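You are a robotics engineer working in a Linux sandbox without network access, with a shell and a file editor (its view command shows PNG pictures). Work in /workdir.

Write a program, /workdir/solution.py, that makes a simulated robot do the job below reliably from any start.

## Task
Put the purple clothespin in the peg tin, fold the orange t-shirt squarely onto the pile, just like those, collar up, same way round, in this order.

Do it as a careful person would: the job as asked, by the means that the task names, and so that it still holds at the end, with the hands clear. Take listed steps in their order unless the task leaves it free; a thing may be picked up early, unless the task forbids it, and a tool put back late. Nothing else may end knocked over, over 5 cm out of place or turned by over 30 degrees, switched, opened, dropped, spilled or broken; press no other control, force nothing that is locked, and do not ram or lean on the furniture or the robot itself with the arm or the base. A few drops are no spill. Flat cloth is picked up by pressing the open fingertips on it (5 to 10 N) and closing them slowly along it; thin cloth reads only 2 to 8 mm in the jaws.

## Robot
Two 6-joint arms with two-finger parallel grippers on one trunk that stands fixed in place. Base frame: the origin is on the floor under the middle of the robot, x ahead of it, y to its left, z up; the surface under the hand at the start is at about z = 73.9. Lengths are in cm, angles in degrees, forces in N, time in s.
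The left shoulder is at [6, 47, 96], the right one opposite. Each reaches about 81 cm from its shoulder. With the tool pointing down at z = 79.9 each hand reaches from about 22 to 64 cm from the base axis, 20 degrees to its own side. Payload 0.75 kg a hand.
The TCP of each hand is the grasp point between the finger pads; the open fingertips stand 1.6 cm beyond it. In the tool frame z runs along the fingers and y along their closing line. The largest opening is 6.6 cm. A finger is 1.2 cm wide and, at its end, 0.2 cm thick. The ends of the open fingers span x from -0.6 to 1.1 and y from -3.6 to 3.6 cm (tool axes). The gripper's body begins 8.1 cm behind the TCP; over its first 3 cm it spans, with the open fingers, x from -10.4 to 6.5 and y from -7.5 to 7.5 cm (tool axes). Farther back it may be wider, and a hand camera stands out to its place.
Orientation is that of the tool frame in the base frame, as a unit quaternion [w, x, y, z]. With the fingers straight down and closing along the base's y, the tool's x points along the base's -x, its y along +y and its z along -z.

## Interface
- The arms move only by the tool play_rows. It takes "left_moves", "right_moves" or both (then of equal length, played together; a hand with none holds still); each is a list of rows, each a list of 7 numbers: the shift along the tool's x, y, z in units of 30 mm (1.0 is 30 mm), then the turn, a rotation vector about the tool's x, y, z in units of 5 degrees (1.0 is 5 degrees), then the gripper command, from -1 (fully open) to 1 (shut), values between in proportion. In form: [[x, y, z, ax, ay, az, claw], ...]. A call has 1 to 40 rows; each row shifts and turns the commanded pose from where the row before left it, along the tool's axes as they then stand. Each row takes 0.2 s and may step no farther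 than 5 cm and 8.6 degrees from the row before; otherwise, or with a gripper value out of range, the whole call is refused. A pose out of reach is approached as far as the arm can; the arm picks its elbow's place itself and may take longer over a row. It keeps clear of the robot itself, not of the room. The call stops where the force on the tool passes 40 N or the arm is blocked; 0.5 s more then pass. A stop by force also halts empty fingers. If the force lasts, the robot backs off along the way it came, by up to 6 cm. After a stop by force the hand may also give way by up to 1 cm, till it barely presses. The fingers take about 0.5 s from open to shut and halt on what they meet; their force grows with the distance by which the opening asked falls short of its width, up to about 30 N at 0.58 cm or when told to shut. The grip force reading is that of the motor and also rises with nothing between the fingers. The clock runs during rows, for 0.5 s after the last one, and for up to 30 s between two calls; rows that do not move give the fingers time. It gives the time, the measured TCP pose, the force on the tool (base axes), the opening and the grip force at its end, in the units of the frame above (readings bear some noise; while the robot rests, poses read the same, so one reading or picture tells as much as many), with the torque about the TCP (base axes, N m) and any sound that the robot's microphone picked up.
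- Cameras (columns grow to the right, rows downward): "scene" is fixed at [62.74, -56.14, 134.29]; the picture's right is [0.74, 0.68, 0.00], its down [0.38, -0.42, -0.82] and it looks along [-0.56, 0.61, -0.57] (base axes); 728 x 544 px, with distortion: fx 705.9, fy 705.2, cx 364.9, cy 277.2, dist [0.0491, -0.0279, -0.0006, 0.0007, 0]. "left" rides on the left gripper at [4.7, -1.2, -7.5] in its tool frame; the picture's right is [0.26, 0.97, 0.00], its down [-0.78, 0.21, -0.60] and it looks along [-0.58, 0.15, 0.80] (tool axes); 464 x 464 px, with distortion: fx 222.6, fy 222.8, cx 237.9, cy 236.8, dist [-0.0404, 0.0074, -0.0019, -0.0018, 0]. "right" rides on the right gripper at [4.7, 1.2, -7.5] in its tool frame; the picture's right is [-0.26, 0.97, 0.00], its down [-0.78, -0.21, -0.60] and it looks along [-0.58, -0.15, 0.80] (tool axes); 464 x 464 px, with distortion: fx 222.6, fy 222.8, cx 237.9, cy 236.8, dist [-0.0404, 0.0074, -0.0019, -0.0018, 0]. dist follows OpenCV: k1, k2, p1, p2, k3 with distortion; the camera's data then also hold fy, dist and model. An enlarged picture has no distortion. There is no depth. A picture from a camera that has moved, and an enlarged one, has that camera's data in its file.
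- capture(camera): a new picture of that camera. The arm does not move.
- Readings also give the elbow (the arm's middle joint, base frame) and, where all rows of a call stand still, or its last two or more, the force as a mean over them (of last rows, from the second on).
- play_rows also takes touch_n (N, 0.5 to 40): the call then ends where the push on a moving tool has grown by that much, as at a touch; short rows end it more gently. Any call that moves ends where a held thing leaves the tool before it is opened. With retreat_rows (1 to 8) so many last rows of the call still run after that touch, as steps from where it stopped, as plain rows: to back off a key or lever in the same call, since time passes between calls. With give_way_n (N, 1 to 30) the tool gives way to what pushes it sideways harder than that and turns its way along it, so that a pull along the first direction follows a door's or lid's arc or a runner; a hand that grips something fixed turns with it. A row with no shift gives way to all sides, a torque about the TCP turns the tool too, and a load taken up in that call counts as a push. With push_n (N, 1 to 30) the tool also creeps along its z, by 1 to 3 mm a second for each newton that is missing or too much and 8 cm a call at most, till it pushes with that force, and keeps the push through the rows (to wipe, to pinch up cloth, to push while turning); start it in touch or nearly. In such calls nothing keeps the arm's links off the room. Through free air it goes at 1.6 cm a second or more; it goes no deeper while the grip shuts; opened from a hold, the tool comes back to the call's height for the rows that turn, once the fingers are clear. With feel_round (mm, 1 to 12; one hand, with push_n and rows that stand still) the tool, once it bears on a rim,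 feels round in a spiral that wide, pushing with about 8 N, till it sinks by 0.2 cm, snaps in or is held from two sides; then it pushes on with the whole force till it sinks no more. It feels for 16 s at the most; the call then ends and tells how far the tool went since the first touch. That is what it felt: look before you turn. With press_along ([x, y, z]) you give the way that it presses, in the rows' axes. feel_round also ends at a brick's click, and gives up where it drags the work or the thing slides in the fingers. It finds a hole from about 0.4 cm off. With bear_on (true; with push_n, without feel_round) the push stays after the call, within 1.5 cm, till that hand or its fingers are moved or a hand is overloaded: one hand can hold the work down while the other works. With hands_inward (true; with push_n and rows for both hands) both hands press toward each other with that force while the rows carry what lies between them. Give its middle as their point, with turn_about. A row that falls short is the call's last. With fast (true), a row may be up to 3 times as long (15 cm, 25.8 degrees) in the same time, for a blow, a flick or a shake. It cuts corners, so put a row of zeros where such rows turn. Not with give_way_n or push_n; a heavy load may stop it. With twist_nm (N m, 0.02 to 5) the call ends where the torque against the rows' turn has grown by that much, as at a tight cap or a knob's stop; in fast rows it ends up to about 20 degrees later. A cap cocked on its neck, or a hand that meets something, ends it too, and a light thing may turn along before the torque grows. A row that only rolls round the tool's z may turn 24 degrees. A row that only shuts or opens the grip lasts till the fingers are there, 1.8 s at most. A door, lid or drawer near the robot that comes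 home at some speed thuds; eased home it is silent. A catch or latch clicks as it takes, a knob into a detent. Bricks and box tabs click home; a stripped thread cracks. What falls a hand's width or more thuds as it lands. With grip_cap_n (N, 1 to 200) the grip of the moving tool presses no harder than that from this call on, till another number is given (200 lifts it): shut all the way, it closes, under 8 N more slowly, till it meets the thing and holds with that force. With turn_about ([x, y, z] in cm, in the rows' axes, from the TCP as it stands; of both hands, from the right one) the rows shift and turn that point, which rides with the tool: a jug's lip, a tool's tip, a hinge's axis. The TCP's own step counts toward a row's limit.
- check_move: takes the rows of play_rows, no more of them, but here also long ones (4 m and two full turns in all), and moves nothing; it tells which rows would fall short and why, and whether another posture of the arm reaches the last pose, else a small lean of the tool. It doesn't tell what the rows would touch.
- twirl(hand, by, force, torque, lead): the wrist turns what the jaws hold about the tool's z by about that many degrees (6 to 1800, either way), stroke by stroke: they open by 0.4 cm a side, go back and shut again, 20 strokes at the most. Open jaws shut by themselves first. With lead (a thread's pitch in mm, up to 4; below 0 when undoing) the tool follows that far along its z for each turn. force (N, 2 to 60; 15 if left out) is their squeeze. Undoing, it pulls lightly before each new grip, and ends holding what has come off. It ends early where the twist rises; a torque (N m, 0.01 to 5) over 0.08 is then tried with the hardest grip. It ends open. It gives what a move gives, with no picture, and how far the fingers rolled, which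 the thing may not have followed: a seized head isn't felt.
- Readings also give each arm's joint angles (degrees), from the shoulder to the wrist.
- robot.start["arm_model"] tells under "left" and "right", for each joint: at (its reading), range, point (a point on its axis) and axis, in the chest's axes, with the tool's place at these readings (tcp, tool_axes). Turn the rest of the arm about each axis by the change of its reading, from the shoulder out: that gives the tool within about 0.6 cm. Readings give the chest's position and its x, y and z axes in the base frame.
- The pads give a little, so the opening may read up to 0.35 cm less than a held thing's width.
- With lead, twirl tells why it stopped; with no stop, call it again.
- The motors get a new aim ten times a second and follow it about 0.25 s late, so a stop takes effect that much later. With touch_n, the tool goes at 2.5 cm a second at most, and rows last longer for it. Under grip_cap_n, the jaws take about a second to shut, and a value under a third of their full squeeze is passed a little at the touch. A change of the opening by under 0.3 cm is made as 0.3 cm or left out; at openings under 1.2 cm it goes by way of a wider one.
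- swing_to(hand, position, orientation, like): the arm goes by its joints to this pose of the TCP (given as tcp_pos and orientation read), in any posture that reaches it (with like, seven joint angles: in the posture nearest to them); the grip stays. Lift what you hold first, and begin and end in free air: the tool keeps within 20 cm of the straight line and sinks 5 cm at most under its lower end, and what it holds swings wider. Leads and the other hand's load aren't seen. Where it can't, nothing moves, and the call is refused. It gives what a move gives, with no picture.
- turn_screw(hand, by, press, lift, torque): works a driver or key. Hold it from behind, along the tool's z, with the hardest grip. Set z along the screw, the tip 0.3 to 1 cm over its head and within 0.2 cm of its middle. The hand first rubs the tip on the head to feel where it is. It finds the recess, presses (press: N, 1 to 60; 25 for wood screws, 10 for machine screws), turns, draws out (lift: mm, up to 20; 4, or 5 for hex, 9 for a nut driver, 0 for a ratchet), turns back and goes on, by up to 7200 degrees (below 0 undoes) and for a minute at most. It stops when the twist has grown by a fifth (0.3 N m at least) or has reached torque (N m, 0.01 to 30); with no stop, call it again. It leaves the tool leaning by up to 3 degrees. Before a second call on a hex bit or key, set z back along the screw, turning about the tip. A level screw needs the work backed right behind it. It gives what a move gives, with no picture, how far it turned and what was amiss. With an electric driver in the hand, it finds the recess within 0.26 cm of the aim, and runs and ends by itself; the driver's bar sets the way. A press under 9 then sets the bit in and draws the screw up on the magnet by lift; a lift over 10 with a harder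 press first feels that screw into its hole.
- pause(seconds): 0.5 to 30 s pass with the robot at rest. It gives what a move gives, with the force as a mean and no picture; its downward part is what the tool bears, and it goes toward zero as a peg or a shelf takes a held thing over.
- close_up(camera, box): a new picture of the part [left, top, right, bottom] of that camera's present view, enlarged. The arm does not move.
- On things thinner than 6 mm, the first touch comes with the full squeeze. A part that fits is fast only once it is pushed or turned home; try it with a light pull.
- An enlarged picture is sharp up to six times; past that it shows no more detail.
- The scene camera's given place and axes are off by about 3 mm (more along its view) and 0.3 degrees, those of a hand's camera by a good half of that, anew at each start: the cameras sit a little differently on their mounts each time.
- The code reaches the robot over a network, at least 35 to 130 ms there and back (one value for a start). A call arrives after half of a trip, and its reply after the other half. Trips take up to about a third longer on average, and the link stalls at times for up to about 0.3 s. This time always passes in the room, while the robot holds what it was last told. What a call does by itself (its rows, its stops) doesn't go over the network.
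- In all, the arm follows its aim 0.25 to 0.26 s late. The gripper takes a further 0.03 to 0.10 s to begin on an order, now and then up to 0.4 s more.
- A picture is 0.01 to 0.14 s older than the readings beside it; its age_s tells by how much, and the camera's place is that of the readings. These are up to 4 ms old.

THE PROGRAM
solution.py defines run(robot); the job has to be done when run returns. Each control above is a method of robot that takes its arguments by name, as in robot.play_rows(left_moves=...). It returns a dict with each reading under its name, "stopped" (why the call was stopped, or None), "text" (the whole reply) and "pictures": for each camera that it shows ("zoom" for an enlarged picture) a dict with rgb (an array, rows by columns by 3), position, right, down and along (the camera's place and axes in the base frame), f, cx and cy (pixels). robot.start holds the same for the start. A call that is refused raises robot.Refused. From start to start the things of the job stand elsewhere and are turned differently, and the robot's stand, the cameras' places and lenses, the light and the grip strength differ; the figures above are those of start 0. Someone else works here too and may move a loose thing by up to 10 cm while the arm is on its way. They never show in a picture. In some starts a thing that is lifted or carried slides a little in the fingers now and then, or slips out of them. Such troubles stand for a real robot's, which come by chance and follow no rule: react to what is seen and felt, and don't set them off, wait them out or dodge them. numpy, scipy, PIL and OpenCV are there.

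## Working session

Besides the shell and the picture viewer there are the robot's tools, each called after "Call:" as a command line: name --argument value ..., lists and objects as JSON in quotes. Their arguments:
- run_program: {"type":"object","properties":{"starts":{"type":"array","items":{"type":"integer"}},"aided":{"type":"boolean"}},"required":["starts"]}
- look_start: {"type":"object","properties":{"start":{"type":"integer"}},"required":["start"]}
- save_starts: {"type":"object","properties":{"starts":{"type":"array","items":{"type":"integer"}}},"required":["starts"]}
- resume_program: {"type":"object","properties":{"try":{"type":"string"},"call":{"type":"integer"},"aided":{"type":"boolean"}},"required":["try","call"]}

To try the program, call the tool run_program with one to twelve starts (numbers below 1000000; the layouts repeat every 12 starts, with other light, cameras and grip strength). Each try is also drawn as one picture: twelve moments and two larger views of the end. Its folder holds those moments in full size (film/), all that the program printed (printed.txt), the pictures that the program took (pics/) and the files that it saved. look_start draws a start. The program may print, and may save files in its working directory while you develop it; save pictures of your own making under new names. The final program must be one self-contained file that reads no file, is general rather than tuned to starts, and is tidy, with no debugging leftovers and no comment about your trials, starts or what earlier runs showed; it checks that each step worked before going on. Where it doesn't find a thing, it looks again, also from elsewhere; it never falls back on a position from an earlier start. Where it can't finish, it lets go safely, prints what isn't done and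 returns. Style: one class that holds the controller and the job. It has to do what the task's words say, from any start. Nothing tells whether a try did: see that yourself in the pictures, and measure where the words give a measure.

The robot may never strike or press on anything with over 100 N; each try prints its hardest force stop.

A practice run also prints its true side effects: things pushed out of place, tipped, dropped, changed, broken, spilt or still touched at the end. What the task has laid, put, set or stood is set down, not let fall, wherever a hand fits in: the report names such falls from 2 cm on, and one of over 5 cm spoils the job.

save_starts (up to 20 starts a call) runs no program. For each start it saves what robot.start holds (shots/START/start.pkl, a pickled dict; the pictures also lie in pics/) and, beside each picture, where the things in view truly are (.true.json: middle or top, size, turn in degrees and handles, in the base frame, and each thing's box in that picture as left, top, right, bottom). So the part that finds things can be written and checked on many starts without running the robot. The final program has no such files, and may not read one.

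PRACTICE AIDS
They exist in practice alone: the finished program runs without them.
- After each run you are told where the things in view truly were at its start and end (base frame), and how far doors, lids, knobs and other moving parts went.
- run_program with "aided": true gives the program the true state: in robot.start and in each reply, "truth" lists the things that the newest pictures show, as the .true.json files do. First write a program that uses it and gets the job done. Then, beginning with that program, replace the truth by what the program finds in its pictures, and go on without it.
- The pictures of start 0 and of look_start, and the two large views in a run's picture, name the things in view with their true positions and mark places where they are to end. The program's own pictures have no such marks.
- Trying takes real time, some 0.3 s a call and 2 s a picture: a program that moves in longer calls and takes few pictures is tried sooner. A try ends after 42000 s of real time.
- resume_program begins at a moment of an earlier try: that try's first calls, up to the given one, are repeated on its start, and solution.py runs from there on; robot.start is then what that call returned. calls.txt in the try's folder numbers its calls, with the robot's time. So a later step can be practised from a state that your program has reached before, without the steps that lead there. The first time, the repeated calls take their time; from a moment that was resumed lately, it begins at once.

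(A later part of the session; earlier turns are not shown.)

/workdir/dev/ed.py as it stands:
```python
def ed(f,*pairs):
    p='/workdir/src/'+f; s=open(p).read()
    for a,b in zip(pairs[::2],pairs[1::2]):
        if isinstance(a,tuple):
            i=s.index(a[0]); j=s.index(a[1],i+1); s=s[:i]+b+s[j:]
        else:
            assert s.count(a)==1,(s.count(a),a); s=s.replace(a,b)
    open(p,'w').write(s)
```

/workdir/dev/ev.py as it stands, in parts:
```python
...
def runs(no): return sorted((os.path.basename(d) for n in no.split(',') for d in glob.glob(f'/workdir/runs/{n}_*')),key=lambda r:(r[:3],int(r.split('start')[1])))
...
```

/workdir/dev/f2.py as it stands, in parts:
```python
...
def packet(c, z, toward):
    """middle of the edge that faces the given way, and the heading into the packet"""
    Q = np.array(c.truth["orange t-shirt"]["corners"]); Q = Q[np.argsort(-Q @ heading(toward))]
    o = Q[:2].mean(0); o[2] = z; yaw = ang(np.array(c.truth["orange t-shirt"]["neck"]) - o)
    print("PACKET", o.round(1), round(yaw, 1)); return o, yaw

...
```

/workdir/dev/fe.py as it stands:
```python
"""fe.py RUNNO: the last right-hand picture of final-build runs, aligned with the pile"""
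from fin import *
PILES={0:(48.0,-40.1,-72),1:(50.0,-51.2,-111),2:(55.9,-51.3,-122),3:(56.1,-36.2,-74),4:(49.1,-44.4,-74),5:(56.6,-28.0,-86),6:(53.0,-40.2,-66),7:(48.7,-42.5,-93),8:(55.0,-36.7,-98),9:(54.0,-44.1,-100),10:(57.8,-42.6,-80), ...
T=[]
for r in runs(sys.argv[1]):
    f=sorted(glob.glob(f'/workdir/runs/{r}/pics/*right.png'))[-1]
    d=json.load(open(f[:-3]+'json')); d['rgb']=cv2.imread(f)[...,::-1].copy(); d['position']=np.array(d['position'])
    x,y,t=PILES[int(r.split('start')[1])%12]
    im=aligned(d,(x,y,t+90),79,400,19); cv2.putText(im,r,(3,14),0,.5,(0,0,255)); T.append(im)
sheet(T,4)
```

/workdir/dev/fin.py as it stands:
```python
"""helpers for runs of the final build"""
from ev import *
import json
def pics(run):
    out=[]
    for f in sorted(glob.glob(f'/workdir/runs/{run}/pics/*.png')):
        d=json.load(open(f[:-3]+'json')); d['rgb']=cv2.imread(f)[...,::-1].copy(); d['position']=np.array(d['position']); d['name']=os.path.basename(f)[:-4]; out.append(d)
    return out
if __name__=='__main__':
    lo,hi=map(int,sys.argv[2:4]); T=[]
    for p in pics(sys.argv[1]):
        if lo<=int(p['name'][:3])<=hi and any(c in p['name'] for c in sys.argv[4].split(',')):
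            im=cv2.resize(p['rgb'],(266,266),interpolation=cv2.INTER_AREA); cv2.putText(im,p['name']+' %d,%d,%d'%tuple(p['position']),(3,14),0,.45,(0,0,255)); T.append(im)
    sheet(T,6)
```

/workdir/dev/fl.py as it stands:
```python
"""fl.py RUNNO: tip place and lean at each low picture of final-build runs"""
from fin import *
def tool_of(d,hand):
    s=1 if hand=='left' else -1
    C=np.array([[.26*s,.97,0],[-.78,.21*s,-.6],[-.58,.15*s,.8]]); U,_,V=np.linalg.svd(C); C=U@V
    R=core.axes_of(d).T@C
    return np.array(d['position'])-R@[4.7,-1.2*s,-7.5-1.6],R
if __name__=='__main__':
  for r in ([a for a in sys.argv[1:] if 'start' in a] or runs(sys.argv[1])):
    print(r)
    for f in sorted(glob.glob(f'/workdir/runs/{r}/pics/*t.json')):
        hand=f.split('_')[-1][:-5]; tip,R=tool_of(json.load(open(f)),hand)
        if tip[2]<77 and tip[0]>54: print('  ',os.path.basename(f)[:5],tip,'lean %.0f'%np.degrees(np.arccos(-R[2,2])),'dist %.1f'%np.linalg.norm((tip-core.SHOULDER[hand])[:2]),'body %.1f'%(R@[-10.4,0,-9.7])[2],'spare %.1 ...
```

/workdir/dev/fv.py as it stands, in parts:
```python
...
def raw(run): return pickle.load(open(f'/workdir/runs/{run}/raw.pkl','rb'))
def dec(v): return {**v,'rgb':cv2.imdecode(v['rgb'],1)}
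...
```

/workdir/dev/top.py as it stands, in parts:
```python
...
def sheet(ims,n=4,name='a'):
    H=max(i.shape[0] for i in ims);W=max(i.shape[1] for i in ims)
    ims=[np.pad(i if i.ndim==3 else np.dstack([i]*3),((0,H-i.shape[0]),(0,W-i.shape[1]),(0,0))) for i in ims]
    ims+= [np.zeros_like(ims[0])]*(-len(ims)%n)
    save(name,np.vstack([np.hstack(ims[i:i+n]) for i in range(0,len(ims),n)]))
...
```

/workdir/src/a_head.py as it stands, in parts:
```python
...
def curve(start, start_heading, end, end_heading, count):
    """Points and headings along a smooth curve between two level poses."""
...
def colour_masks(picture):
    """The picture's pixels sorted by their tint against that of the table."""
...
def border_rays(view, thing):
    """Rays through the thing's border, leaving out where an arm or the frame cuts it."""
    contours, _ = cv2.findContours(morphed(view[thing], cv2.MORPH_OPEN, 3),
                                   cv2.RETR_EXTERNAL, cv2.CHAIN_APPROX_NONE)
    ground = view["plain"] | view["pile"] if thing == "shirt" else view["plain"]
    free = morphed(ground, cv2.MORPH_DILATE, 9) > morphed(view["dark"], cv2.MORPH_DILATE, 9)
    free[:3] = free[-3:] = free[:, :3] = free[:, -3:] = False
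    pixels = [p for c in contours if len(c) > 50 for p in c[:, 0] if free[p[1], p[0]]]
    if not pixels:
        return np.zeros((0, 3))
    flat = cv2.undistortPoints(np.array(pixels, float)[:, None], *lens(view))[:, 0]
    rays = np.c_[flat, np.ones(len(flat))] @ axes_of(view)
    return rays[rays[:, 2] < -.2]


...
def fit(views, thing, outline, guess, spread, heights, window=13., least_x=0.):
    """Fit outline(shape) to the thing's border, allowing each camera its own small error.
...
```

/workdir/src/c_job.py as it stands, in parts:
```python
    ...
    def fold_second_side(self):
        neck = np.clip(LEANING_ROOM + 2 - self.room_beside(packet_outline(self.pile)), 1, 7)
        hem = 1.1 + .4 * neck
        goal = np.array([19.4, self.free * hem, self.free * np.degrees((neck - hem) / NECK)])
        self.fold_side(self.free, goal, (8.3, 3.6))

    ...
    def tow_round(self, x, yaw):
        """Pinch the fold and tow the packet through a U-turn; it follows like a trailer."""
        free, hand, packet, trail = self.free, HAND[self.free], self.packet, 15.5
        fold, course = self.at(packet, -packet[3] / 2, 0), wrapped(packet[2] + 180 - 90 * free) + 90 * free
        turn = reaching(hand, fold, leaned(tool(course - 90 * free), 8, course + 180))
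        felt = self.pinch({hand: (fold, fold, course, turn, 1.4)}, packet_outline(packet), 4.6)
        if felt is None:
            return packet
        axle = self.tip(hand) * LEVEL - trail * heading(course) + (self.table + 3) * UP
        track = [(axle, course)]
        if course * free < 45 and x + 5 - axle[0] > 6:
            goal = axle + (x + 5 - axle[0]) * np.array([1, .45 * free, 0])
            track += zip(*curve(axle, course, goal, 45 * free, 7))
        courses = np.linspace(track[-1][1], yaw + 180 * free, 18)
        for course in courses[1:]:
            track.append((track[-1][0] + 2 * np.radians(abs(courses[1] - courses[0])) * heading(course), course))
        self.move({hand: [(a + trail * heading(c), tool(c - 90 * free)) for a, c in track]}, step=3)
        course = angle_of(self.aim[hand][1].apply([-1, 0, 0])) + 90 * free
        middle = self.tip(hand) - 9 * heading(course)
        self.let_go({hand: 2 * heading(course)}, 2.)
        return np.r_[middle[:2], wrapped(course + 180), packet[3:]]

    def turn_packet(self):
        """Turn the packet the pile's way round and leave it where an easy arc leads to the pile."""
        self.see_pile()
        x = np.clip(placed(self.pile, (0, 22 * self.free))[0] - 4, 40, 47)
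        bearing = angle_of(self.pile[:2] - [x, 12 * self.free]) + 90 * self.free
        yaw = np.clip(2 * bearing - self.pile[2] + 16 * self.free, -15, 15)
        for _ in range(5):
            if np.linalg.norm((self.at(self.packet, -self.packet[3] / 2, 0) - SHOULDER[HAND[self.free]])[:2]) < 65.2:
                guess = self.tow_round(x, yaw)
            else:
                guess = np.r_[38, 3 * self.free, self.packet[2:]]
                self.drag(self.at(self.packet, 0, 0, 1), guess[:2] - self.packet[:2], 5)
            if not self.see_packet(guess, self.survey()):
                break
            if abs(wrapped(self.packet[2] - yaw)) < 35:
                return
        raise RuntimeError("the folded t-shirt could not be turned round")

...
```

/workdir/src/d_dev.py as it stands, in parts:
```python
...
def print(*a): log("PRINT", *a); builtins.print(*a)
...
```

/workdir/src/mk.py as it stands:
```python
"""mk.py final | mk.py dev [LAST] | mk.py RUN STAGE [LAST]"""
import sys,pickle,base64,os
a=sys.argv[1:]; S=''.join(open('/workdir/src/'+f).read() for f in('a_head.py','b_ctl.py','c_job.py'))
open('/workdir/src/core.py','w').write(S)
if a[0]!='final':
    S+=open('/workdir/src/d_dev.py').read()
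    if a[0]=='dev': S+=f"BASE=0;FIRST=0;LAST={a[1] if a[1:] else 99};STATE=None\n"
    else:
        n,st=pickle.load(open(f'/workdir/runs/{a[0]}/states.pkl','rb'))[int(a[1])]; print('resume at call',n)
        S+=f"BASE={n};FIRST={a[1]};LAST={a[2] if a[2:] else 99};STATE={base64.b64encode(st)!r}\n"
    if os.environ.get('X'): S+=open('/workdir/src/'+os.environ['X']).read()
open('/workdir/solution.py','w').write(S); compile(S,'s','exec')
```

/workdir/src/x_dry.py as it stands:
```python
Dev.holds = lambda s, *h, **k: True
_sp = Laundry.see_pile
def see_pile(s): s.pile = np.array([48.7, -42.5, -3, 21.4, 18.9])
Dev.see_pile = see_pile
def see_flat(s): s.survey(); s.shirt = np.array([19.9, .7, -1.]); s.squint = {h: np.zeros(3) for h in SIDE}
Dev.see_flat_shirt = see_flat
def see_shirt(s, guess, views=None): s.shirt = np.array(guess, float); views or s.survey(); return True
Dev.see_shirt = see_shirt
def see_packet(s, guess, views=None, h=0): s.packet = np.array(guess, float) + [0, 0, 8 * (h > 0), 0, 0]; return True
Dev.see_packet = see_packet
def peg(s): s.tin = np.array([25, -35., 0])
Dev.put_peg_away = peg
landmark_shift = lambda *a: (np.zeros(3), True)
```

```bash
cd /workdir/dev && python3 - <<'EOF'
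from ed import ed
ed('a_head.py',
'''    """Rays through the thing's border, leaving out where an arm or the frame cuts it."""
''','''    """Rays through the thing's border, leaving out specks and where an arm or the frame cuts it."""
''',
'''    pixels = [p for c in contours if len(c) > 50 for p in c[:, 0] if free[p[1], p[0]]]
''','''    speck = .06 * max(map(cv2.contourArea, contours), default=0)
    pixels = [p for c in contours if len(c) > 50 and cv2.contourArea(c) > speck for p in c[:, 0] if free[p[1], p[0]]]
''')
ed('c_job.py',
'''            goal = axle + (x + 5 - axle[0]) * np.array([1, .45 * free, 0])
            track += zip(*curve(axle, course, goal, 45 * free, 7))
''','''            bend = free * np.interp(free * axle[1], [0, 5], [45, 22])
            goal = axle + (x + 5 - axle[0]) * np.array([1, bend / 100, 0])
            track += zip(*curve(axle, course, goal, bend, 7))
''',
'''                guess = np.r_[38, 3 * self.free, self.packet[2:]]
''','''                guess = np.r_[36, -.5 * self.free, self.packet[2:]]
''',
'LEANING_ROOM + 2 -','LEANING_ROOM + 1.5 -')
EOF
cd /workdir && X=x_dry.py python3 src/mk.py dev && python3 dev/fake.py 7 | tail -2; python3 src/mk.py final; cd dev; python3 - <<'EOF'
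from ev import *
worst=[]
for r in runs('063')+runs('056')[:6]:
    for k,f in raw(r):
        if k!='fit': continue
        V=[dec(v) for v in f['views']]; V=[{**v,**core.colour_masks(v)} for v in V]
        res=core.fit(V,f['thing'],getattr(core,f['outline']),f['guess'],*f['args'],**f['kw'])
        d=abs(res[0]-f['res'][0]).max()
        if d>.5 or abs(res[2]-f['res'][2])>.1 or res[3]>.02 or f['res'][3]>.02: print(r,f['outline'],res[0]-f['res'][0],'cov %.2f>%.2f out %.2f>%.2f'%(f['res'][2],res[2],f['res'][3],res[3]))
        worst.append(d)
print(len(worst),np.percentile(worst,[50,90,100]))
EOF
python3 -c "
print([n%12 for n in [95004,183601,407402,622803,751204,36005,868806,249607,577208,690009,314410,923411]])"
```

```text
Stopped because the t-shirt does not lie folded on the pile. Not done: making it smooth and square there
063_start216104 skewed_outline [ 0.  -0.   0.2  0.   0.1 -0.1  0.  -0. ] cov 0.96>0.96 out 0.09>0.00
056_start49163 tin_outline [-0.  0.] cov 0.89>0.64 out 0.00>0.00
196 [0.  0.1 0.5]
[0, 1, 2, 3, 4, 5, 6, 7, 8, 9, 10, 11]
```

Call:
run_program --starts '[95004,183601,407402,622803,751204,36005,868806,249607,577208,690009,314410,923411]'

```text
start 95004: the program ran to its end; ended at 265 s after 215 calls; force stops 0; side effects: none; picture: runs/064_start95004/film.png
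truly, at the start (base frame, cm): purple clothespin middle [25.2, 35.2, 74.5], turned -132.0 degrees; peg tin top [24.5, -24.8, 74.5], turned -178.0 degrees; orange t-shirt middle [44.4, 4.1, 74.3], its own corners (two of the hem, then the upper outer ends) [[22.8, -14.5, 74.2], [19.8, 18.6, 74.3], [53.5, 30.3, 74.3], [58.1, -19.9, 74.4]], the middle of its top edge [64.6, 6.0, 74.2], 100% lying open; clothespin jaw middle [24.6, 35.6, 74.5], turned to -0.0 degrees (shut 0.0, open 14.0); peg tin middle [24.5, -24.8, 76.1], turned -88.0 degrees; mending carton middle [56.0, 63.4, 80.1], turned -90.0 degrees; folded child t-shirt middle [48.1, -40.1, 77.2], turned -72.0 degrees; folded child t-shirt middle [47.9, -39.2, 75.1], turned -75.0 degrees
truly, at the end (base frame, cm): purple clothespin middle [24.5, -25.3, 74.9], turned 175.0 degrees; peg tin top [24.5, -24.8, 74.5], turned -178.0 degrees; orange t-shirt middle [46.7, -40.2, 79.4], its own corners (two of the hem, then the upper outer ends) [[52.7, -36.2, 79.1], [54.4, -40.3, 79.1], [49.9, -34.5, 79.3], [53.8, -43.4, 80.0]], the middle of its top edge [58.1, -36.6, 78.4], 29% lying open; folded child t-shirt middle [48.0, -40.1, 77.2], turned -72.0 degrees; folded child t-shirt middle [47.9, -39.2, 75.1], turned -75.0 degrees; peg tin middle [24.5, -24.8, 76.1], turned -88.0 degrees; clothespin jaw middle [24.5, -24.5, 74.9], turned to -0.0 degrees (shut 0.0, open 14.0); rag carton middle [66.4, -64.2, 80.1], turned -80.0 degrees; mending carton middle [56.0, 63.4, 80.1], turned -90.0 degrees
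truly, parts that move: clothespin jaw turns from 0 (shut) to 14 (open) degrees: -0 at the start, -0 to -0 on the way, -0 at the end

start 183601: the program ran to its end; ended at 266 s after 194 calls; force stops 0; side effects: none; picture: runs/064_start183601/film.png
truly, at the start (base frame, cm): purple clothespin middle [29.5, 29.8, 75.2], turned 60.0 degrees; peg tin top [27.1, -44.7, 75.2], turned -179.0 degrees; orange t-shirt middle [47.2, -6.1, 75.0], its own corners (two of the hem, then the upper outer ends) [[22.8, -21.0, 74.9], [25.3, 12.3, 75.0], [60.5, 18.3, 75.1], [56.7, -32.1, 75.1]], the middle of its top edge [67.4, -7.6, 74.9], 100% lying open; folded child t-shirt middle [50.4, -46.2, 77.9], turned -111.0 degrees; folded child t-shirt middle [50.2, -45.8, 75.8], turned -113.0 degrees; peg tin middle [27.1, -44.7, 76.8], turned -89.0 degrees; clothespin jaw middle [30.3, 29.4, 75.2], turned to -0.0 degrees (shut 0.0, open 14.0)
truly, at the end (base frame, cm): purple clothespin middle [27.4, -44.2, 75.6], turned -180.0 degrees; peg tin top [27.1, -44.7, 75.2], turned -179.0 degrees; orange t-shirt middle [49.7, -46.5, 80.2], its own corners (two of the hem, then the upper outer ends) [[55.8, -47.0, 79.7], [54.7, -50.8, 79.8], [54.1, -43.9, 79.8], [54.1, -53.4, 81.0]], the middle of its top edge [60.6, -51.1, 79.3], 27% lying open; folded child t-shirt middle [50.4, -46.2, 77.9], turned -111.0 degrees; folded child t-shirt middle [50.2, -45.8, 75.8], turned -113.0 degrees; peg tin middle [27.1, -44.7, 76.8], turned -89.0 degrees; clothespin jaw middle [27.3, -43.4, 75.6], turned to -0.0 degrees (shut 0.0, open 14.0); rag carton middle [60.2, -78.2, 80.8], turned -89.0 degrees; mending carton middle [69.7, 49.4, 80.8], turned -99.0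 degrees
truly, parts that move: clothespin jaw turns from 0 (shut) to 14 (open) degrees: -0 at the start, -0 to -0 on the way, -0 at the end

start 407402: the program ran to its end; ended at 260 s after 190 calls; force stops 0; side effects: none; picture: runs/064_start407402/film.png
truly, at the start (base frame, cm): purple clothespin middle [38.0, 25.7, 75.2], turned -161.0 degrees; peg tin top [33.8, -42.2, 75.1], turned 170.0 degrees; orange t-shirt middle [47.2, -10.3, 74.9], its own corners (two of the hem, then the upper outer ends) [[22.8, -25.1, 74.9], [25.5, 8.1, 74.9], [60.6, 13.9, 75.0], [56.6, -36.4, 75.0]], the middle of its top edge [67.4, -11.9, 74.8], 100% lying open; peg tin middle [33.8, -42.2, 76.7], turned -100.0 degrees; clothespin jaw middle [37.7, 26.4, 75.2], turned to -0.0 degrees (shut 0.0, open 14.0); folded child t-shirt middle [55.9, -51.3, 77.8], turned -122.0 degrees; folded child t-shirt middle [55.8, -50.4, 75.7], turned -125.0 degrees
truly, at the end (base frame, cm): purple clothespin middle [33.5, -42.4, 75.6], turned -180.0 degrees; orange t-shirt middle [54.8, -50.8, 80.1], its own corners (two of the hem, then the upper outer ends) [[59.4, -53.6, 79.6], [58.2, -56.2, 80.0], [61.3, -49.5, 79.8], [59.9, -57.7, 80.5]], the middle of its top edge [64.7, -56.9, 79.0], 29% lying open; folded child t-shirt middle [55.9, -51.3, 77.8], turned -122.0 degrees; folded child t-shirt middle [55.8, -50.4, 75.7], turned -125.0 degrees; peg tin middle [33.8, -42.2, 76.7], turned -100.0 degrees; clothespin jaw middle [33.4, -41.6, 75.6], turned to -0.0 degrees (shut 0.0, open 14.0); rag carton middle [60.1, -81.5, 80.7], turned -90.0 degrees; mending carton middle [71.9, 46.0, 80.7], turned -100.0 degrees
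truly, parts that move: clothespin jaw turns from 0 (shut) to 14 (open) degrees: -0 at the start, -0 to -0 on the way, -0 at the end

start 622803: the program ran to its end; ended at 282 s after 218 calls; force stops 0; side effects: none; picture: runs/064_start622803/film.png
truly, at the start (base frame, cm): purple clothespin middle [31.1, 38.0, 75.1], turned 16.0 degrees; peg tin top [30.7, -22.7, 75.1], turned 176.0 degrees; orange t-shirt middle [48.1, 8.2, 74.9], its own corners (two of the hem, then the upper outer ends) [[25.9, -9.7, 74.8], [24.0, 23.5, 74.9], [58.1, 34.1, 75.0], [61.0, -16.3, 75.0]], the middle of its top edge [68.3, 9.4, 74.8], 100% lying open; peg tin middle [30.7, -22.7, 76.7], turned -94.0 degrees; clothespin jaw middle [31.4, 37.2, 75.1], turned to -0.0 degrees (shut 0.0, open 14.0); folded child t-shirt middle [56.1, -36.2, 77.8], turned -74.0 degrees; folded child t-shirt middle [56.0, -35.3, 75.7], turned -76.0 degrees
truly, at the end (base frame, cm): purple clothespin middle [30.3, -22.6, 75.5], turned 0.0 degrees; peg tin top [30.7, -22.7, 75.1], turned 176.0 degrees; orange t-shirt middle [55.1, -36.0, 80.1], its own corners (two of the hem, then the upper outer ends) [[62.1, -32.3, 79.8], [62.9, -37.1, 79.7], [57.4, -32.4, 79.7], [60.9, -39.7, 81.3]], the middle of its top edge [65.8, -33.2, 79.0], 27% lying open; folded child t-shirt middle [56.1, -36.2, 77.8], turned -74.0 degrees; folded child t-shirt middle [56.0, -35.3, 75.7], turned -76.0 degrees; peg tin middle [30.7, -22.7, 76.7], turned -94.0 degrees; clothespin jaw middle [30.4, -23.4, 75.5], turned to -0.0 degrees (shut 0.0, open 14.0); rag carton middle [70.5, -61.6, 80.7], turned -82.0 degrees
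truly, parts that move: clothespin jaw turns from 0 (shut) to 14 (open) degrees: -0 at the start, -0 to -0 on the way, -0 at the end

start 751204: the program ran to its end; ended at 325 s after 255 calls; force stops 0; side effects: none; picture: runs/064_start751204/film.png
truly, at the start (base frame, cm): purple clothespin middle [37.2, 35.0, 74.1], turned -107.0 degrees; peg tin top [27.3, -31.2, 74.0], turned -174.0 degrees; orange t-shirt middle [44.5, -4.2, 73.8], its own corners (two of the hem, then the upper outer ends) [[21.8, -21.6, 73.8], [20.8, 11.7, 73.8], [55.1, 21.4, 73.9], [56.7, -29.0, 73.9]], the middle of its top edge [64.7, -3.5, 73.8], 100% lying open; peg tin middle [27.3, -31.2, 75.6], turned -84.0 degrees; clothespin jaw middle [36.4, 35.2, 74.1], turned to -0.0 degrees (shut 0.0, open 14.0); folded child t-shirt middle [49.1, -44.4, 76.7], turned -74.0 degrees; folded child t-shirt middle [48.9, -43.5, 74.6], turned -77.0 degrees
truly, at the end (base frame, cm): purple clothespin middle [27.2, -31.0, 74.5], turned -4.0 degrees; peg tin top [27.3, -31.2, 74.0], turned -174.0 degrees; orange t-shirt middle [47.5, -44.0, 78.8], its own corners (two of the hem, then the upper outer ends) [[53.4, -39.8, 78.7], [54.6, -44.1, 78.6], [50.4, -41.9, 78.2], [53.4, -44.6, 79.6]], the middle of its top edge [59.5, -41.2, 77.9], 32% lying open; folded child t-shirt middle [49.1, -44.4, 76.7], turned -74.0 degrees; folded child t-shirt middle [48.9, -43.5, 74.6], turned -77.0 degrees; peg tin middle [27.3, -31.2, 75.6], turned -84.0 degrees; clothespin jaw middle [27.3, -31.8, 74.5], turned to -0.0 degrees (shut 0.0, open 14.0); mending carton middle [62.5, 55.8, 79.6], turned -93.0 degrees; rag carton middle [66.6, -72.2, 79.6], turned -83.0 degrees
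truly, parts that move: clothespin jaw turns from 0 (shut) to 14 (open) degrees: -0 at the start, -0 to 0.1 on the way, -0 at the end

start 36005: the program ran to its end; ended at 150 s after 131 calls; force stops 0; side effects: none; picture: runs/064_start36005/film.png
truly, at the start (base frame, cm): purple clothespin middle [26.3, 36.7, 75.4], turned -52.0 degrees; peg tin top [33.4, -22.3, 75.3], turned -174.0 degrees; orange t-shirt middle [49.7, 8.4, 75.1], its own corners (two of the hem, then the upper outer ends) [[28.3, -10.5, 75.1], [25.0, 22.7, 75.1], [58.6, 34.7, 75.2], [63.6, -15.6, 75.2]], the middle of its top edge [69.8, 10.4, 75.1], 100% lying open; peg tin middle [33.4, -22.3, 76.9], turned -84.0 degrees; clothespin jaw middle [25.7, 36.2, 75.4], turned to -0.0 degrees (shut 0.0, open 14.0); folded child t-shirt middle [56.6, -28.0, 78.0], turned -86.0 degrees; folded child t-shirt middle [56.4, -27.9, 75.9], turned -89.0 degrees
truly, at the end (base frame, cm): purple clothespin middle [33.1, -22.3, 75.8], turned 0.0 degrees; peg tin top [33.4, -22.3, 75.3], turned -174.0 degrees; orange t-shirt middle [48.7, 9.7, 75.2], its own corners (two of the hem, then the upper outer ends) [[28.9, -8.2, 75.1], [25.3, 24.7, 75.1], [60.4, 35.0, 75.1], [57.3, -15.1, 75.4]], the middle of its top edge [67.7, 9.3, 75.1], 100% lying open; peg tin middle [33.4, -22.3, 76.9], turned -84.0 degrees; clothespin jaw middle [33.2, -23.1, 75.8], turned to -0.0 degrees (shut 0.0, open 14.0); folded child t-shirt middle [56.5, -28.2, 78.0], turned -86.0 degrees; folded child t-shirt middle [56.4, -27.9, 75.9], turned -88.0 degrees
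truly, parts that move: clothespin jaw turns from 0 (shut) to 14 (open) degrees: -0 at the start, -0 to -0 on the way, -0 at the end
Stopped because a side of the t-shirt does not lie folded in. Not done: folding in the t-shirt's first side; folding in its second side; folding it in half; turning it the pile's way round; laying it on the pile; making it smooth and square there

start 868806: the program ran to its end; ended at 248 s after 192 calls; force stops 0; side effects: none; picture: runs/064_start868806/film.png
truly, at the start (base frame, cm): purple clothespin middle [44.2, 34.0, 74.7], turned -143.0 degrees; peg tin top [24.6, -33.2, 74.6], turned 168.0 degrees; orange t-shirt middle [45.9, 3.0, 74.4], its own corners (two of the hem, then the upper outer ends) [[23.6, -14.9, 74.4], [21.8, 18.4, 74.4], [56.0, 28.8, 74.5], [58.7, -21.6, 74.5]], the middle of its top edge [66.1, 4.1, 74.4], 100% lying open; clothespin jaw middle [43.6, 34.6, 74.7], turned to -0.0 degrees (shut 0.0, open 14.0); peg tin middle [24.6, -33.2, 76.2], turned -102.0 degrees; folded child t-shirt middle [53.0, -40.2, 77.3], turned -66.0 degrees; folded child t-shirt middle [52.7, -40.0, 75.2], turned -68.0 degrees
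truly, at the end (base frame, cm): purple clothespin middle [24.3, -33.0, 75.1], turned -177.0 degrees; peg tin top [24.7, -33.2, 74.6], turned 168.0 degrees; orange t-shirt middle [53.1, -40.0, 79.7], its own corners (two of the hem, then the upper outer ends) [[58.1, -35.5, 79.3], [59.0, -38.4, 79.3], [55.4, -34.5, 79.2], [60.9, -43.8, 80.9]], the middle of its top edge [63.1, -35.5, 78.7], 27% lying open; folded child t-shirt middle [53.0, -40.2, 77.3], turned -66.0 degrees; folded child t-shirt middle [52.7, -40.0, 75.2], turned -68.0 degrees; rag carton middle [62.4, -66.3, 80.2], turned -84.0 degrees; peg tin middle [24.7, -33.2, 76.2], turned -102.0 degrees; clothespin jaw middle [24.2, -32.2, 75.1], turned to -0.0 degrees (shut 0.0, open 14.0); mending carton middle [61.0, 61.7, 80.2], turned -94.0 degrees
truly, parts that move: clothespin jaw turns from 0 (shut) to 14 (open) degrees: -0 at the start, -0 to -0 on the way, -0 at the end

start 249607: the program ran to its end; ended at 253 s after 204 calls; force stops 0; side effects: none; picture: runs/064_start249607/film.png
truly, at the start (base frame, cm): purple clothespin middle [34.4, 32.3, 75.0], turned 114.0 degrees; peg tin top [26.0, -37.4, 75.0], turned 167.0 degrees; orange t-shirt middle [43.0, 0.4, 74.8], its own corners (two of the hem, then the upper outer ends) [[19.7, -16.0, 74.7], [20.1, 17.3, 74.8], [54.8, 25.5, 74.8], [54.2, -25.0, 74.9]], the middle of its top edge [63.3, 0.2, 74.7], 100% lying open; clothespin jaw middle [35.1, 32.8, 75.0], turned to -0.0 degrees (shut 0.0, open 14.0); peg tin middle [26.0, -37.4, 76.6], turned -103.0 degrees; folded child t-shirt middle [48.7, -42.5, 77.7], turned -93.0 degrees; folded child t-shirt middle [48.5, -42.4, 75.6], turned -95.0 degrees
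truly, at the end (base frame, cm): purple clothespin middle [25.7, -37.2, 75.4], turned -176.0 degrees; peg tin top [26.1, -37.3, 75.0], turned 167.0 degrees; orange t-shirt middle [48.2, -42.3, 80.0], its own corners (two of the hem, then the upper outer ends) [[55.1, -40.1, 80.0], [54.6, -43.8, 79.6], [49.4, -41.6, 80.1], [53.7, -47.9, 80.8]], the middle of its top edge [59.6, -42.7, 78.9], 28% lying open; folded child t-shirt middle [48.7, -42.5, 77.7], turned -93.0 degrees; folded child t-shirt middle [48.5, -42.4, 75.6], turned -95.0 degrees; peg tin middle [26.1, -37.3, 76.6], turned -103.0 degrees; clothespin jaw middle [25.6, -36.4, 75.4], turned to -0.0 degrees (shut 0.0, open 14.0); rag carton middle [63.3, -71.3, 80.6], turned -85.0 degrees; mending carton middle [63.0, 56.7, 80.6], turned -95.0 degrees
truly, parts that move: clothespin jaw turns from 0 (shut) to 14 (open) degrees: -0 at the start, -0 to -0 on the way, -0 at the end

start 577208: the program ran to its end; ended at 264 s after 197 calls; force stops 0; side effects: none; picture: runs/064_start577208/film.png
truly, at the start (base frame, cm): purple clothespin middle [28.4, 46.8, 74.3], turned -62.0 degrees; peg tin top [30.3, -25.0, 74.3], turned 168.0 degrees; orange t-shirt middle [50.4, 11.2, 74.1], its own corners (two of the hem, then the upper outer ends) [[29.0, -7.8, 74.0], [25.6, 25.4, 74.1], [59.2, 37.5, 74.1], [64.4, -12.8, 74.2]], the middle of its top edge [70.5, 13.3, 74.0], 100% lying open; clothespin jaw middle [27.7, 46.4, 74.3], turned to -0.0 degrees (shut 0.0, open 14.0); peg tin middle [30.3, -25.0, 75.9], turned -102.0 degrees
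truly, at the end (base frame, cm): purple clothespin middle [29.9, -24.8, 74.5], turned 1.0 degrees; peg tin top [30.3, -25.0, 74.3], turned 168.0 degrees; orange t-shirt middle [54.6, -36.0, 79.2], its own corners (two of the hem, then the upper outer ends) [[61.3, -34.4, 78.9], [61.1, -37.6, 78.8], [57.9, -33.6, 78.9], [59.4, -42.4, 80.0]], the middle of its top edge [65.7, -37.9, 78.4], 28% lying open; folded child t-shirt middle [55.0, -36.7, 77.0], turned -98.0 degrees; folded child t-shirt middle [54.9, -36.9, 74.8], turned -100.0 degrees; peg tin middle [30.3, -25.0, 75.9], turned -102.0 degrees; clothespin jaw middle [30.0, -24.8, 75.3], turned to -0.0 degrees (shut 0.0, open 14.0); rag carton middle [66.7, -62.3, 79.8], turned -84.0 degrees; mending carton middle [64.0, 65.7, 79.8], turned -94.0 degrees
truly, parts that move: clothespin jaw turns from 0 (shut) to 14 (open) degrees: -0 at the start, -0 to -0 on the way, -0 at the end

start 690009: the program ran to its end; ended at 289 s after 216 calls; force stops 0; side effects: none; picture: runs/064_start690009/film.png
truly, at the start (base frame, cm): purple clothespin middle [38.7, 24.7, 75.2], turned -160.0 degrees; peg tin top [31.1, -35.1, 75.2], turned -177.0 degrees; orange t-shirt middle [43.0, -3.7, 75.0], its own corners (two of the hem, then the upper outer ends) [[21.6, -22.5, 74.9], [18.4, 10.6, 75.0], [52.0, 22.5, 75.0], [56.9, -27.7, 75.0]], the middle of its top edge [63.2, -1.8, 74.9], 100% lying open; peg tin middle [31.1, -35.1, 76.7], turned -87.0 degrees; folded child t-shirt middle [54.0, -44.1, 77.9], turned -100.0 degrees; clothespin jaw middle [38.3, 25.4, 75.2], turned to -0.0 degrees (shut 0.0, open 14.0); folded child t-shirt middle [53.8, -43.8, 75.7], turned -103.0 degrees
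truly, at the end (base frame, cm): purple clothespin middle [31.2, -35.0, 75.6], turned 176.0 degrees; peg tin top [31.1, -35.1, 75.2], turned -177.0 degrees; orange t-shirt middle [53.2, -44.0, 80.1], its own corners (two of the hem, then the upper outer ends) [[61.2, -41.4, 79.9], [59.1, -49.8, 80.0], [55.5, -40.6, 79.7], [57.5, -49.3, 80.3]], the middle of its top edge [64.5, -46.6, 79.1], 28% lying open; folded child t-shirt middle [54.0, -44.1, 77.9], turned -100.0 degrees; folded child t-shirt middle [53.8, -43.8, 75.7], turned -103.0 degrees; peg tin middle [31.1, -35.1, 76.7], turned -87.0 degrees; clothespin jaw middle [31.2, -34.2, 75.6], turned to -0.0 degrees (shut 0.0, open 14.0); mending carton middle [55.5, 57.1, 80.7], turned -89.0 degrees; rag carton middle [69.4, -70.1, 80.7], turned -79.0 degrees
truly, parts that move: clothespin jaw turns from 0 (shut) to 14 (open) degrees: -0 at the start, -0 to -0 on the way, -0 at the end

start 314410: the program ran to its end; ended at 239 s after 192 calls; force stops 0; side effects: none; picture: runs/064_start314410/film.png
truly, at the start (base frame, cm): purple clothespin middle [29.4, 30.2, 75.4], turned 17.0 degrees; peg tin top [32.8, -28.8, 75.3], turned -163.0 degrees; orange t-shirt middle [49.9, 10.9, 75.1], its own corners (two of the hem, then the upper outer ends) [[26.8, -5.9, 75.1], [26.6, 27.4, 75.1], [61.1, 36.2, 75.2], [61.5, -14.3, 75.2]], the middle of its top edge [70.1, 11.0, 75.0], 100% lying open; clothespin jaw middle [29.7, 29.5, 75.4], turned to -0.0 degrees (shut 0.0, open 14.0); peg tin middle [32.8, -28.8, 76.9], turned -73.0 degrees; folded child t-shirt middle [57.8, -32.6, 78.0], turned -80.0 degrees; folded child t-shirt middle [57.7, -31.7, 75.9], turned -83.0 degrees
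truly, at the end (base frame, cm): purple clothespin middle [32.5, -27.5, 75.8], turned 9.0 degrees; peg tin top [32.8, -28.8, 75.3], turned -163.0 degrees; orange t-shirt middle [56.9, -33.7, 80.3], its own corners (two of the hem, then the upper outer ends) [[62.9, -29.6, 80.1], [62.9, -36.1, 79.9], [61.8, -28.1, 80.4], [63.7, -38.1, 81.0]], the middle of its top edge [68.4, -31.8, 79.4], 27% lying open; folded child t-shirt middle [57.7, -32.6, 78.0], turned -80.0 degrees; folded child t-shirt middle [57.7, -31.7, 75.9], turned -83.0 degrees; peg tin middle [32.8, -28.8, 76.9], turned -73.0 degrees; clothespin jaw middle [32.7, -28.3, 75.8], turned to -0.0 degrees (shut 0.0, open 14.0); rag carton middle [68.8, -60.0, 80.9], turned -84.0 degrees
truly, parts that move: clothespin jaw turns from 0 (shut) to 14 (open) degrees: -0 at the start, -0 to 0.2 on the way, -0 at the end

start 923411: the program ran to its end; ended at 297 s after 221 calls; force stops 0; side effects: none; picture: runs/064_start923411/film.png
truly, at the start (base frame, cm): purple clothespin middle [52.8, 24.0, 74.8], turned 88.0 degrees; peg tin top [33.3, -41.8, 74.7], turned 179.0 degrees; orange t-shirt middle [50.6, -12.0, 74.5], its own corners (two of the hem, then the upper outer ends) [[26.6, -27.5, 74.5], [28.3, 5.8, 74.5], [63.4, 12.6, 74.6], [60.7, -37.8, 74.6]], the middle of its top edge [70.8, -13.1, 74.5], 100% lying open; peg tin middle [33.3, -41.8, 76.3], turned -91.0 degrees; clothespin jaw middle [53.6, 24.1, 74.8], turned to -0.0 degrees (shut 0.0, open 14.0); folded child t-shirt middle [54.3, -55.1, 77.4], turned -87.0 degrees; folded child t-shirt middle [54.3, -54.3, 75.3], turned -90.0 degrees
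truly, at the end (base frame, cm): purple clothespin middle [32.7, -42.0, 75.2], turned -178.0 degrees; peg tin top [33.3, -41.8, 74.7], turned 179.0 degrees; orange t-shirt middle [53.6, -55.4, 79.7], its own corners (two of the hem, then the upper outer ends) [[59.8, -52.7, 80.3], [60.5, -56.9, 79.4], [57.5, -52.2, 79.4], [59.2, -60.2, 80.9]], the middle of its top edge [64.5, -54.5, 78.6], 27% lying open; folded child t-shirt middle [54.2, -55.1, 77.4], turned -87.0 degrees; folded child t-shirt middle [54.3, -54.3, 75.3], turned -90.0 degrees; peg tin middle [33.3, -41.8, 76.3], turned -91.0 degrees; clothespin jaw middle [32.6, -41.3, 75.2], turned to -0.0 degrees (shut 0.0, open 14.0); rag carton middle [64.2, -83.2, 80.3], turned -90.0 degrees; mending carton middle [74.6, 44.4, 80.3], turned -100.0 degrees
truly, parts that move: clothespin jaw turns from 0 (shut) to 14 (open) degrees: -0 at the start, -0 to -0 on the way, -0 at the end
```

```bash
cd /workdir/dev && md5sum ../solution.py ../runs/064_start95004/solution.py; cat ../runs/064_*/printed.txt; python3 fe.py 064
```

```text
05660f970b47c1e4f5049c815e3efc14  ../solution.py
05660f970b47c1e4f5049c815e3efc14  ../runs/064_start95004/solution.py
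Stopped because a side of the t-shirt does not lie folded in. Not done: folding in the t-shirt's first side; folding in its second side; folding it in half; turning it the pile's way round; laying it on the pile; making it smooth and square there
```

View /workdir/pics/a.png

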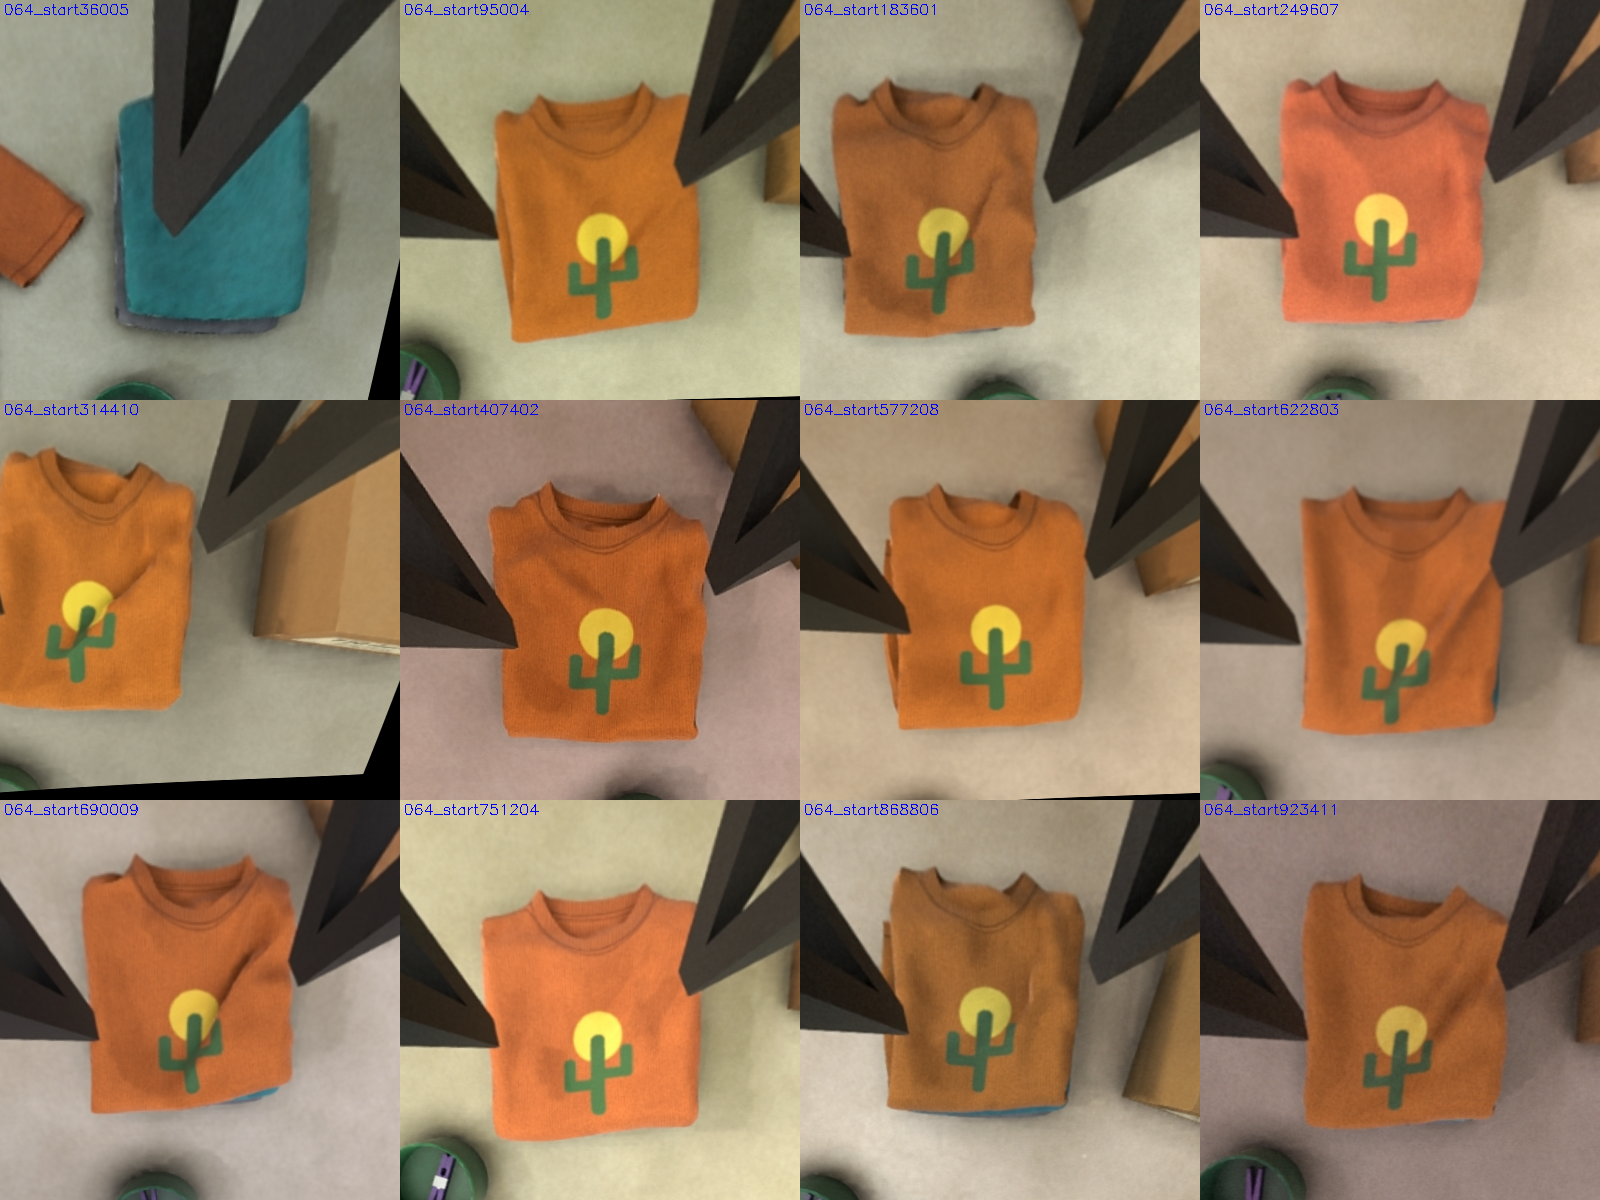

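```bash
cd /workdir/dev && sed -n 70,131p ../runs/064_start36005/calls.txt | awk '{printf "%s:%s%s ",$1,$2,($4=="capture"?"c":"")}'; python3 - <<'EOF'
from fin import *
from fl import tool_of
T=[]
for p in pics('064_start36005'):
    if int(p['name'][:3])>=82:
        im=cv2.resize(p['rgb'],(266,266),interpolation=cv2.INTER_AREA); cv2.putText(im,p['name'],(3,14),0,.5,(0,0,255)); T.append(im)
        if 'scene' not in p['name']:
            tip,R=tool_of(p,p['name'][4:]); print(p['name'],tip,'lean %.0f'%np.degrees(np.arccos(-R[2,2])))
for f in sorted(glob.glob('../runs/064_start36005/film/*'))[7:]:
    im=cv2.resize(cv2.imread(f)[:,120:520,::-1].copy(),(266,266)); cv2.putText(im,os.path.basename(f),(3,14),0,.5,(255,255,0)); T.append(im)
sheet(T,6)
EOF
```

```text
70:77.8c 71:78.0c 72:78.1c 73:80.8 74:82.4 75:83.7 76:84.9 77:86.6 78:87.8 79:89.6 80:89.8c 81:89.9c 82:90.1c 83:93.1 84:93.2c 85:93.3c 86:94.7 87:95.5 88:97.2 89:98.5 90:99.7 91:99.8c 92:99.9c 93:100.8 94:102.4 95:102.5c 96:104.8 97:106.3 98:110.4 99:112.4 100:115.7 101:116.8 102:119.8 103:119.9c 104:120.1c 105:120.2c 106:123.6 107:125.2 108:126.5 109:127.7 110:130.3 111:131.6 112:133.6 113:133.7c 114:133.9c 115:134.0c 116:137.3 117:137.4c 118:137.5c 119:138.7 120:141.3 121:141.5c 122:141.6c 123:141.8c 124:145.4 125:145.5c 126:145.7c 127:146.7 128:149.3 129:149.5c 130:149.6c 131:149.8c 082_left [ 36.7  18.9 100.5] lean nan
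083_right [ 37.1 -19.   99.7] lean 1
094_left [37.  19.3 99.4] lean 2
095_right [ 37.1 -19.   99.7] lean 0
098_right [ 60.5 -10.6  78.3] lean 19
099_left [28.4 -6.1 78.4] lean 5
106_right [ 60.2 -10.8  75.5] lean 20
107_left [29.3 -6.5 74.6] lean 4
111_left [29.2 -6.  74.6] lean 5
122_left [ 36.8  19.1 101.2] lean 1
123_right [ 36.9 -19.  100.5] lean 1
133_left [36.4 19.5 99.7] lean 1
134_right [ 36.9 -19.  100.5] lean 1
137_right [ 58.  -16.3  79.9] lean 18
138_left [26.2 -6.5 79.7] lean 4
142_left [ 36.4  19.1 100.1] lean nan
143_right [ 36.9 -19.  100.5] lean nan
146_right [ 57.5 -16.1  79.7] lean 17
147_left [25.8 -6.5 79.2] lean 5
151_left [ 36.8  18.9 100.2] lean 1
152_right [ 37.  -19.  100.5] lean 0<stdin>:8: RuntimeWarning: invalid value encountered in arccos
```

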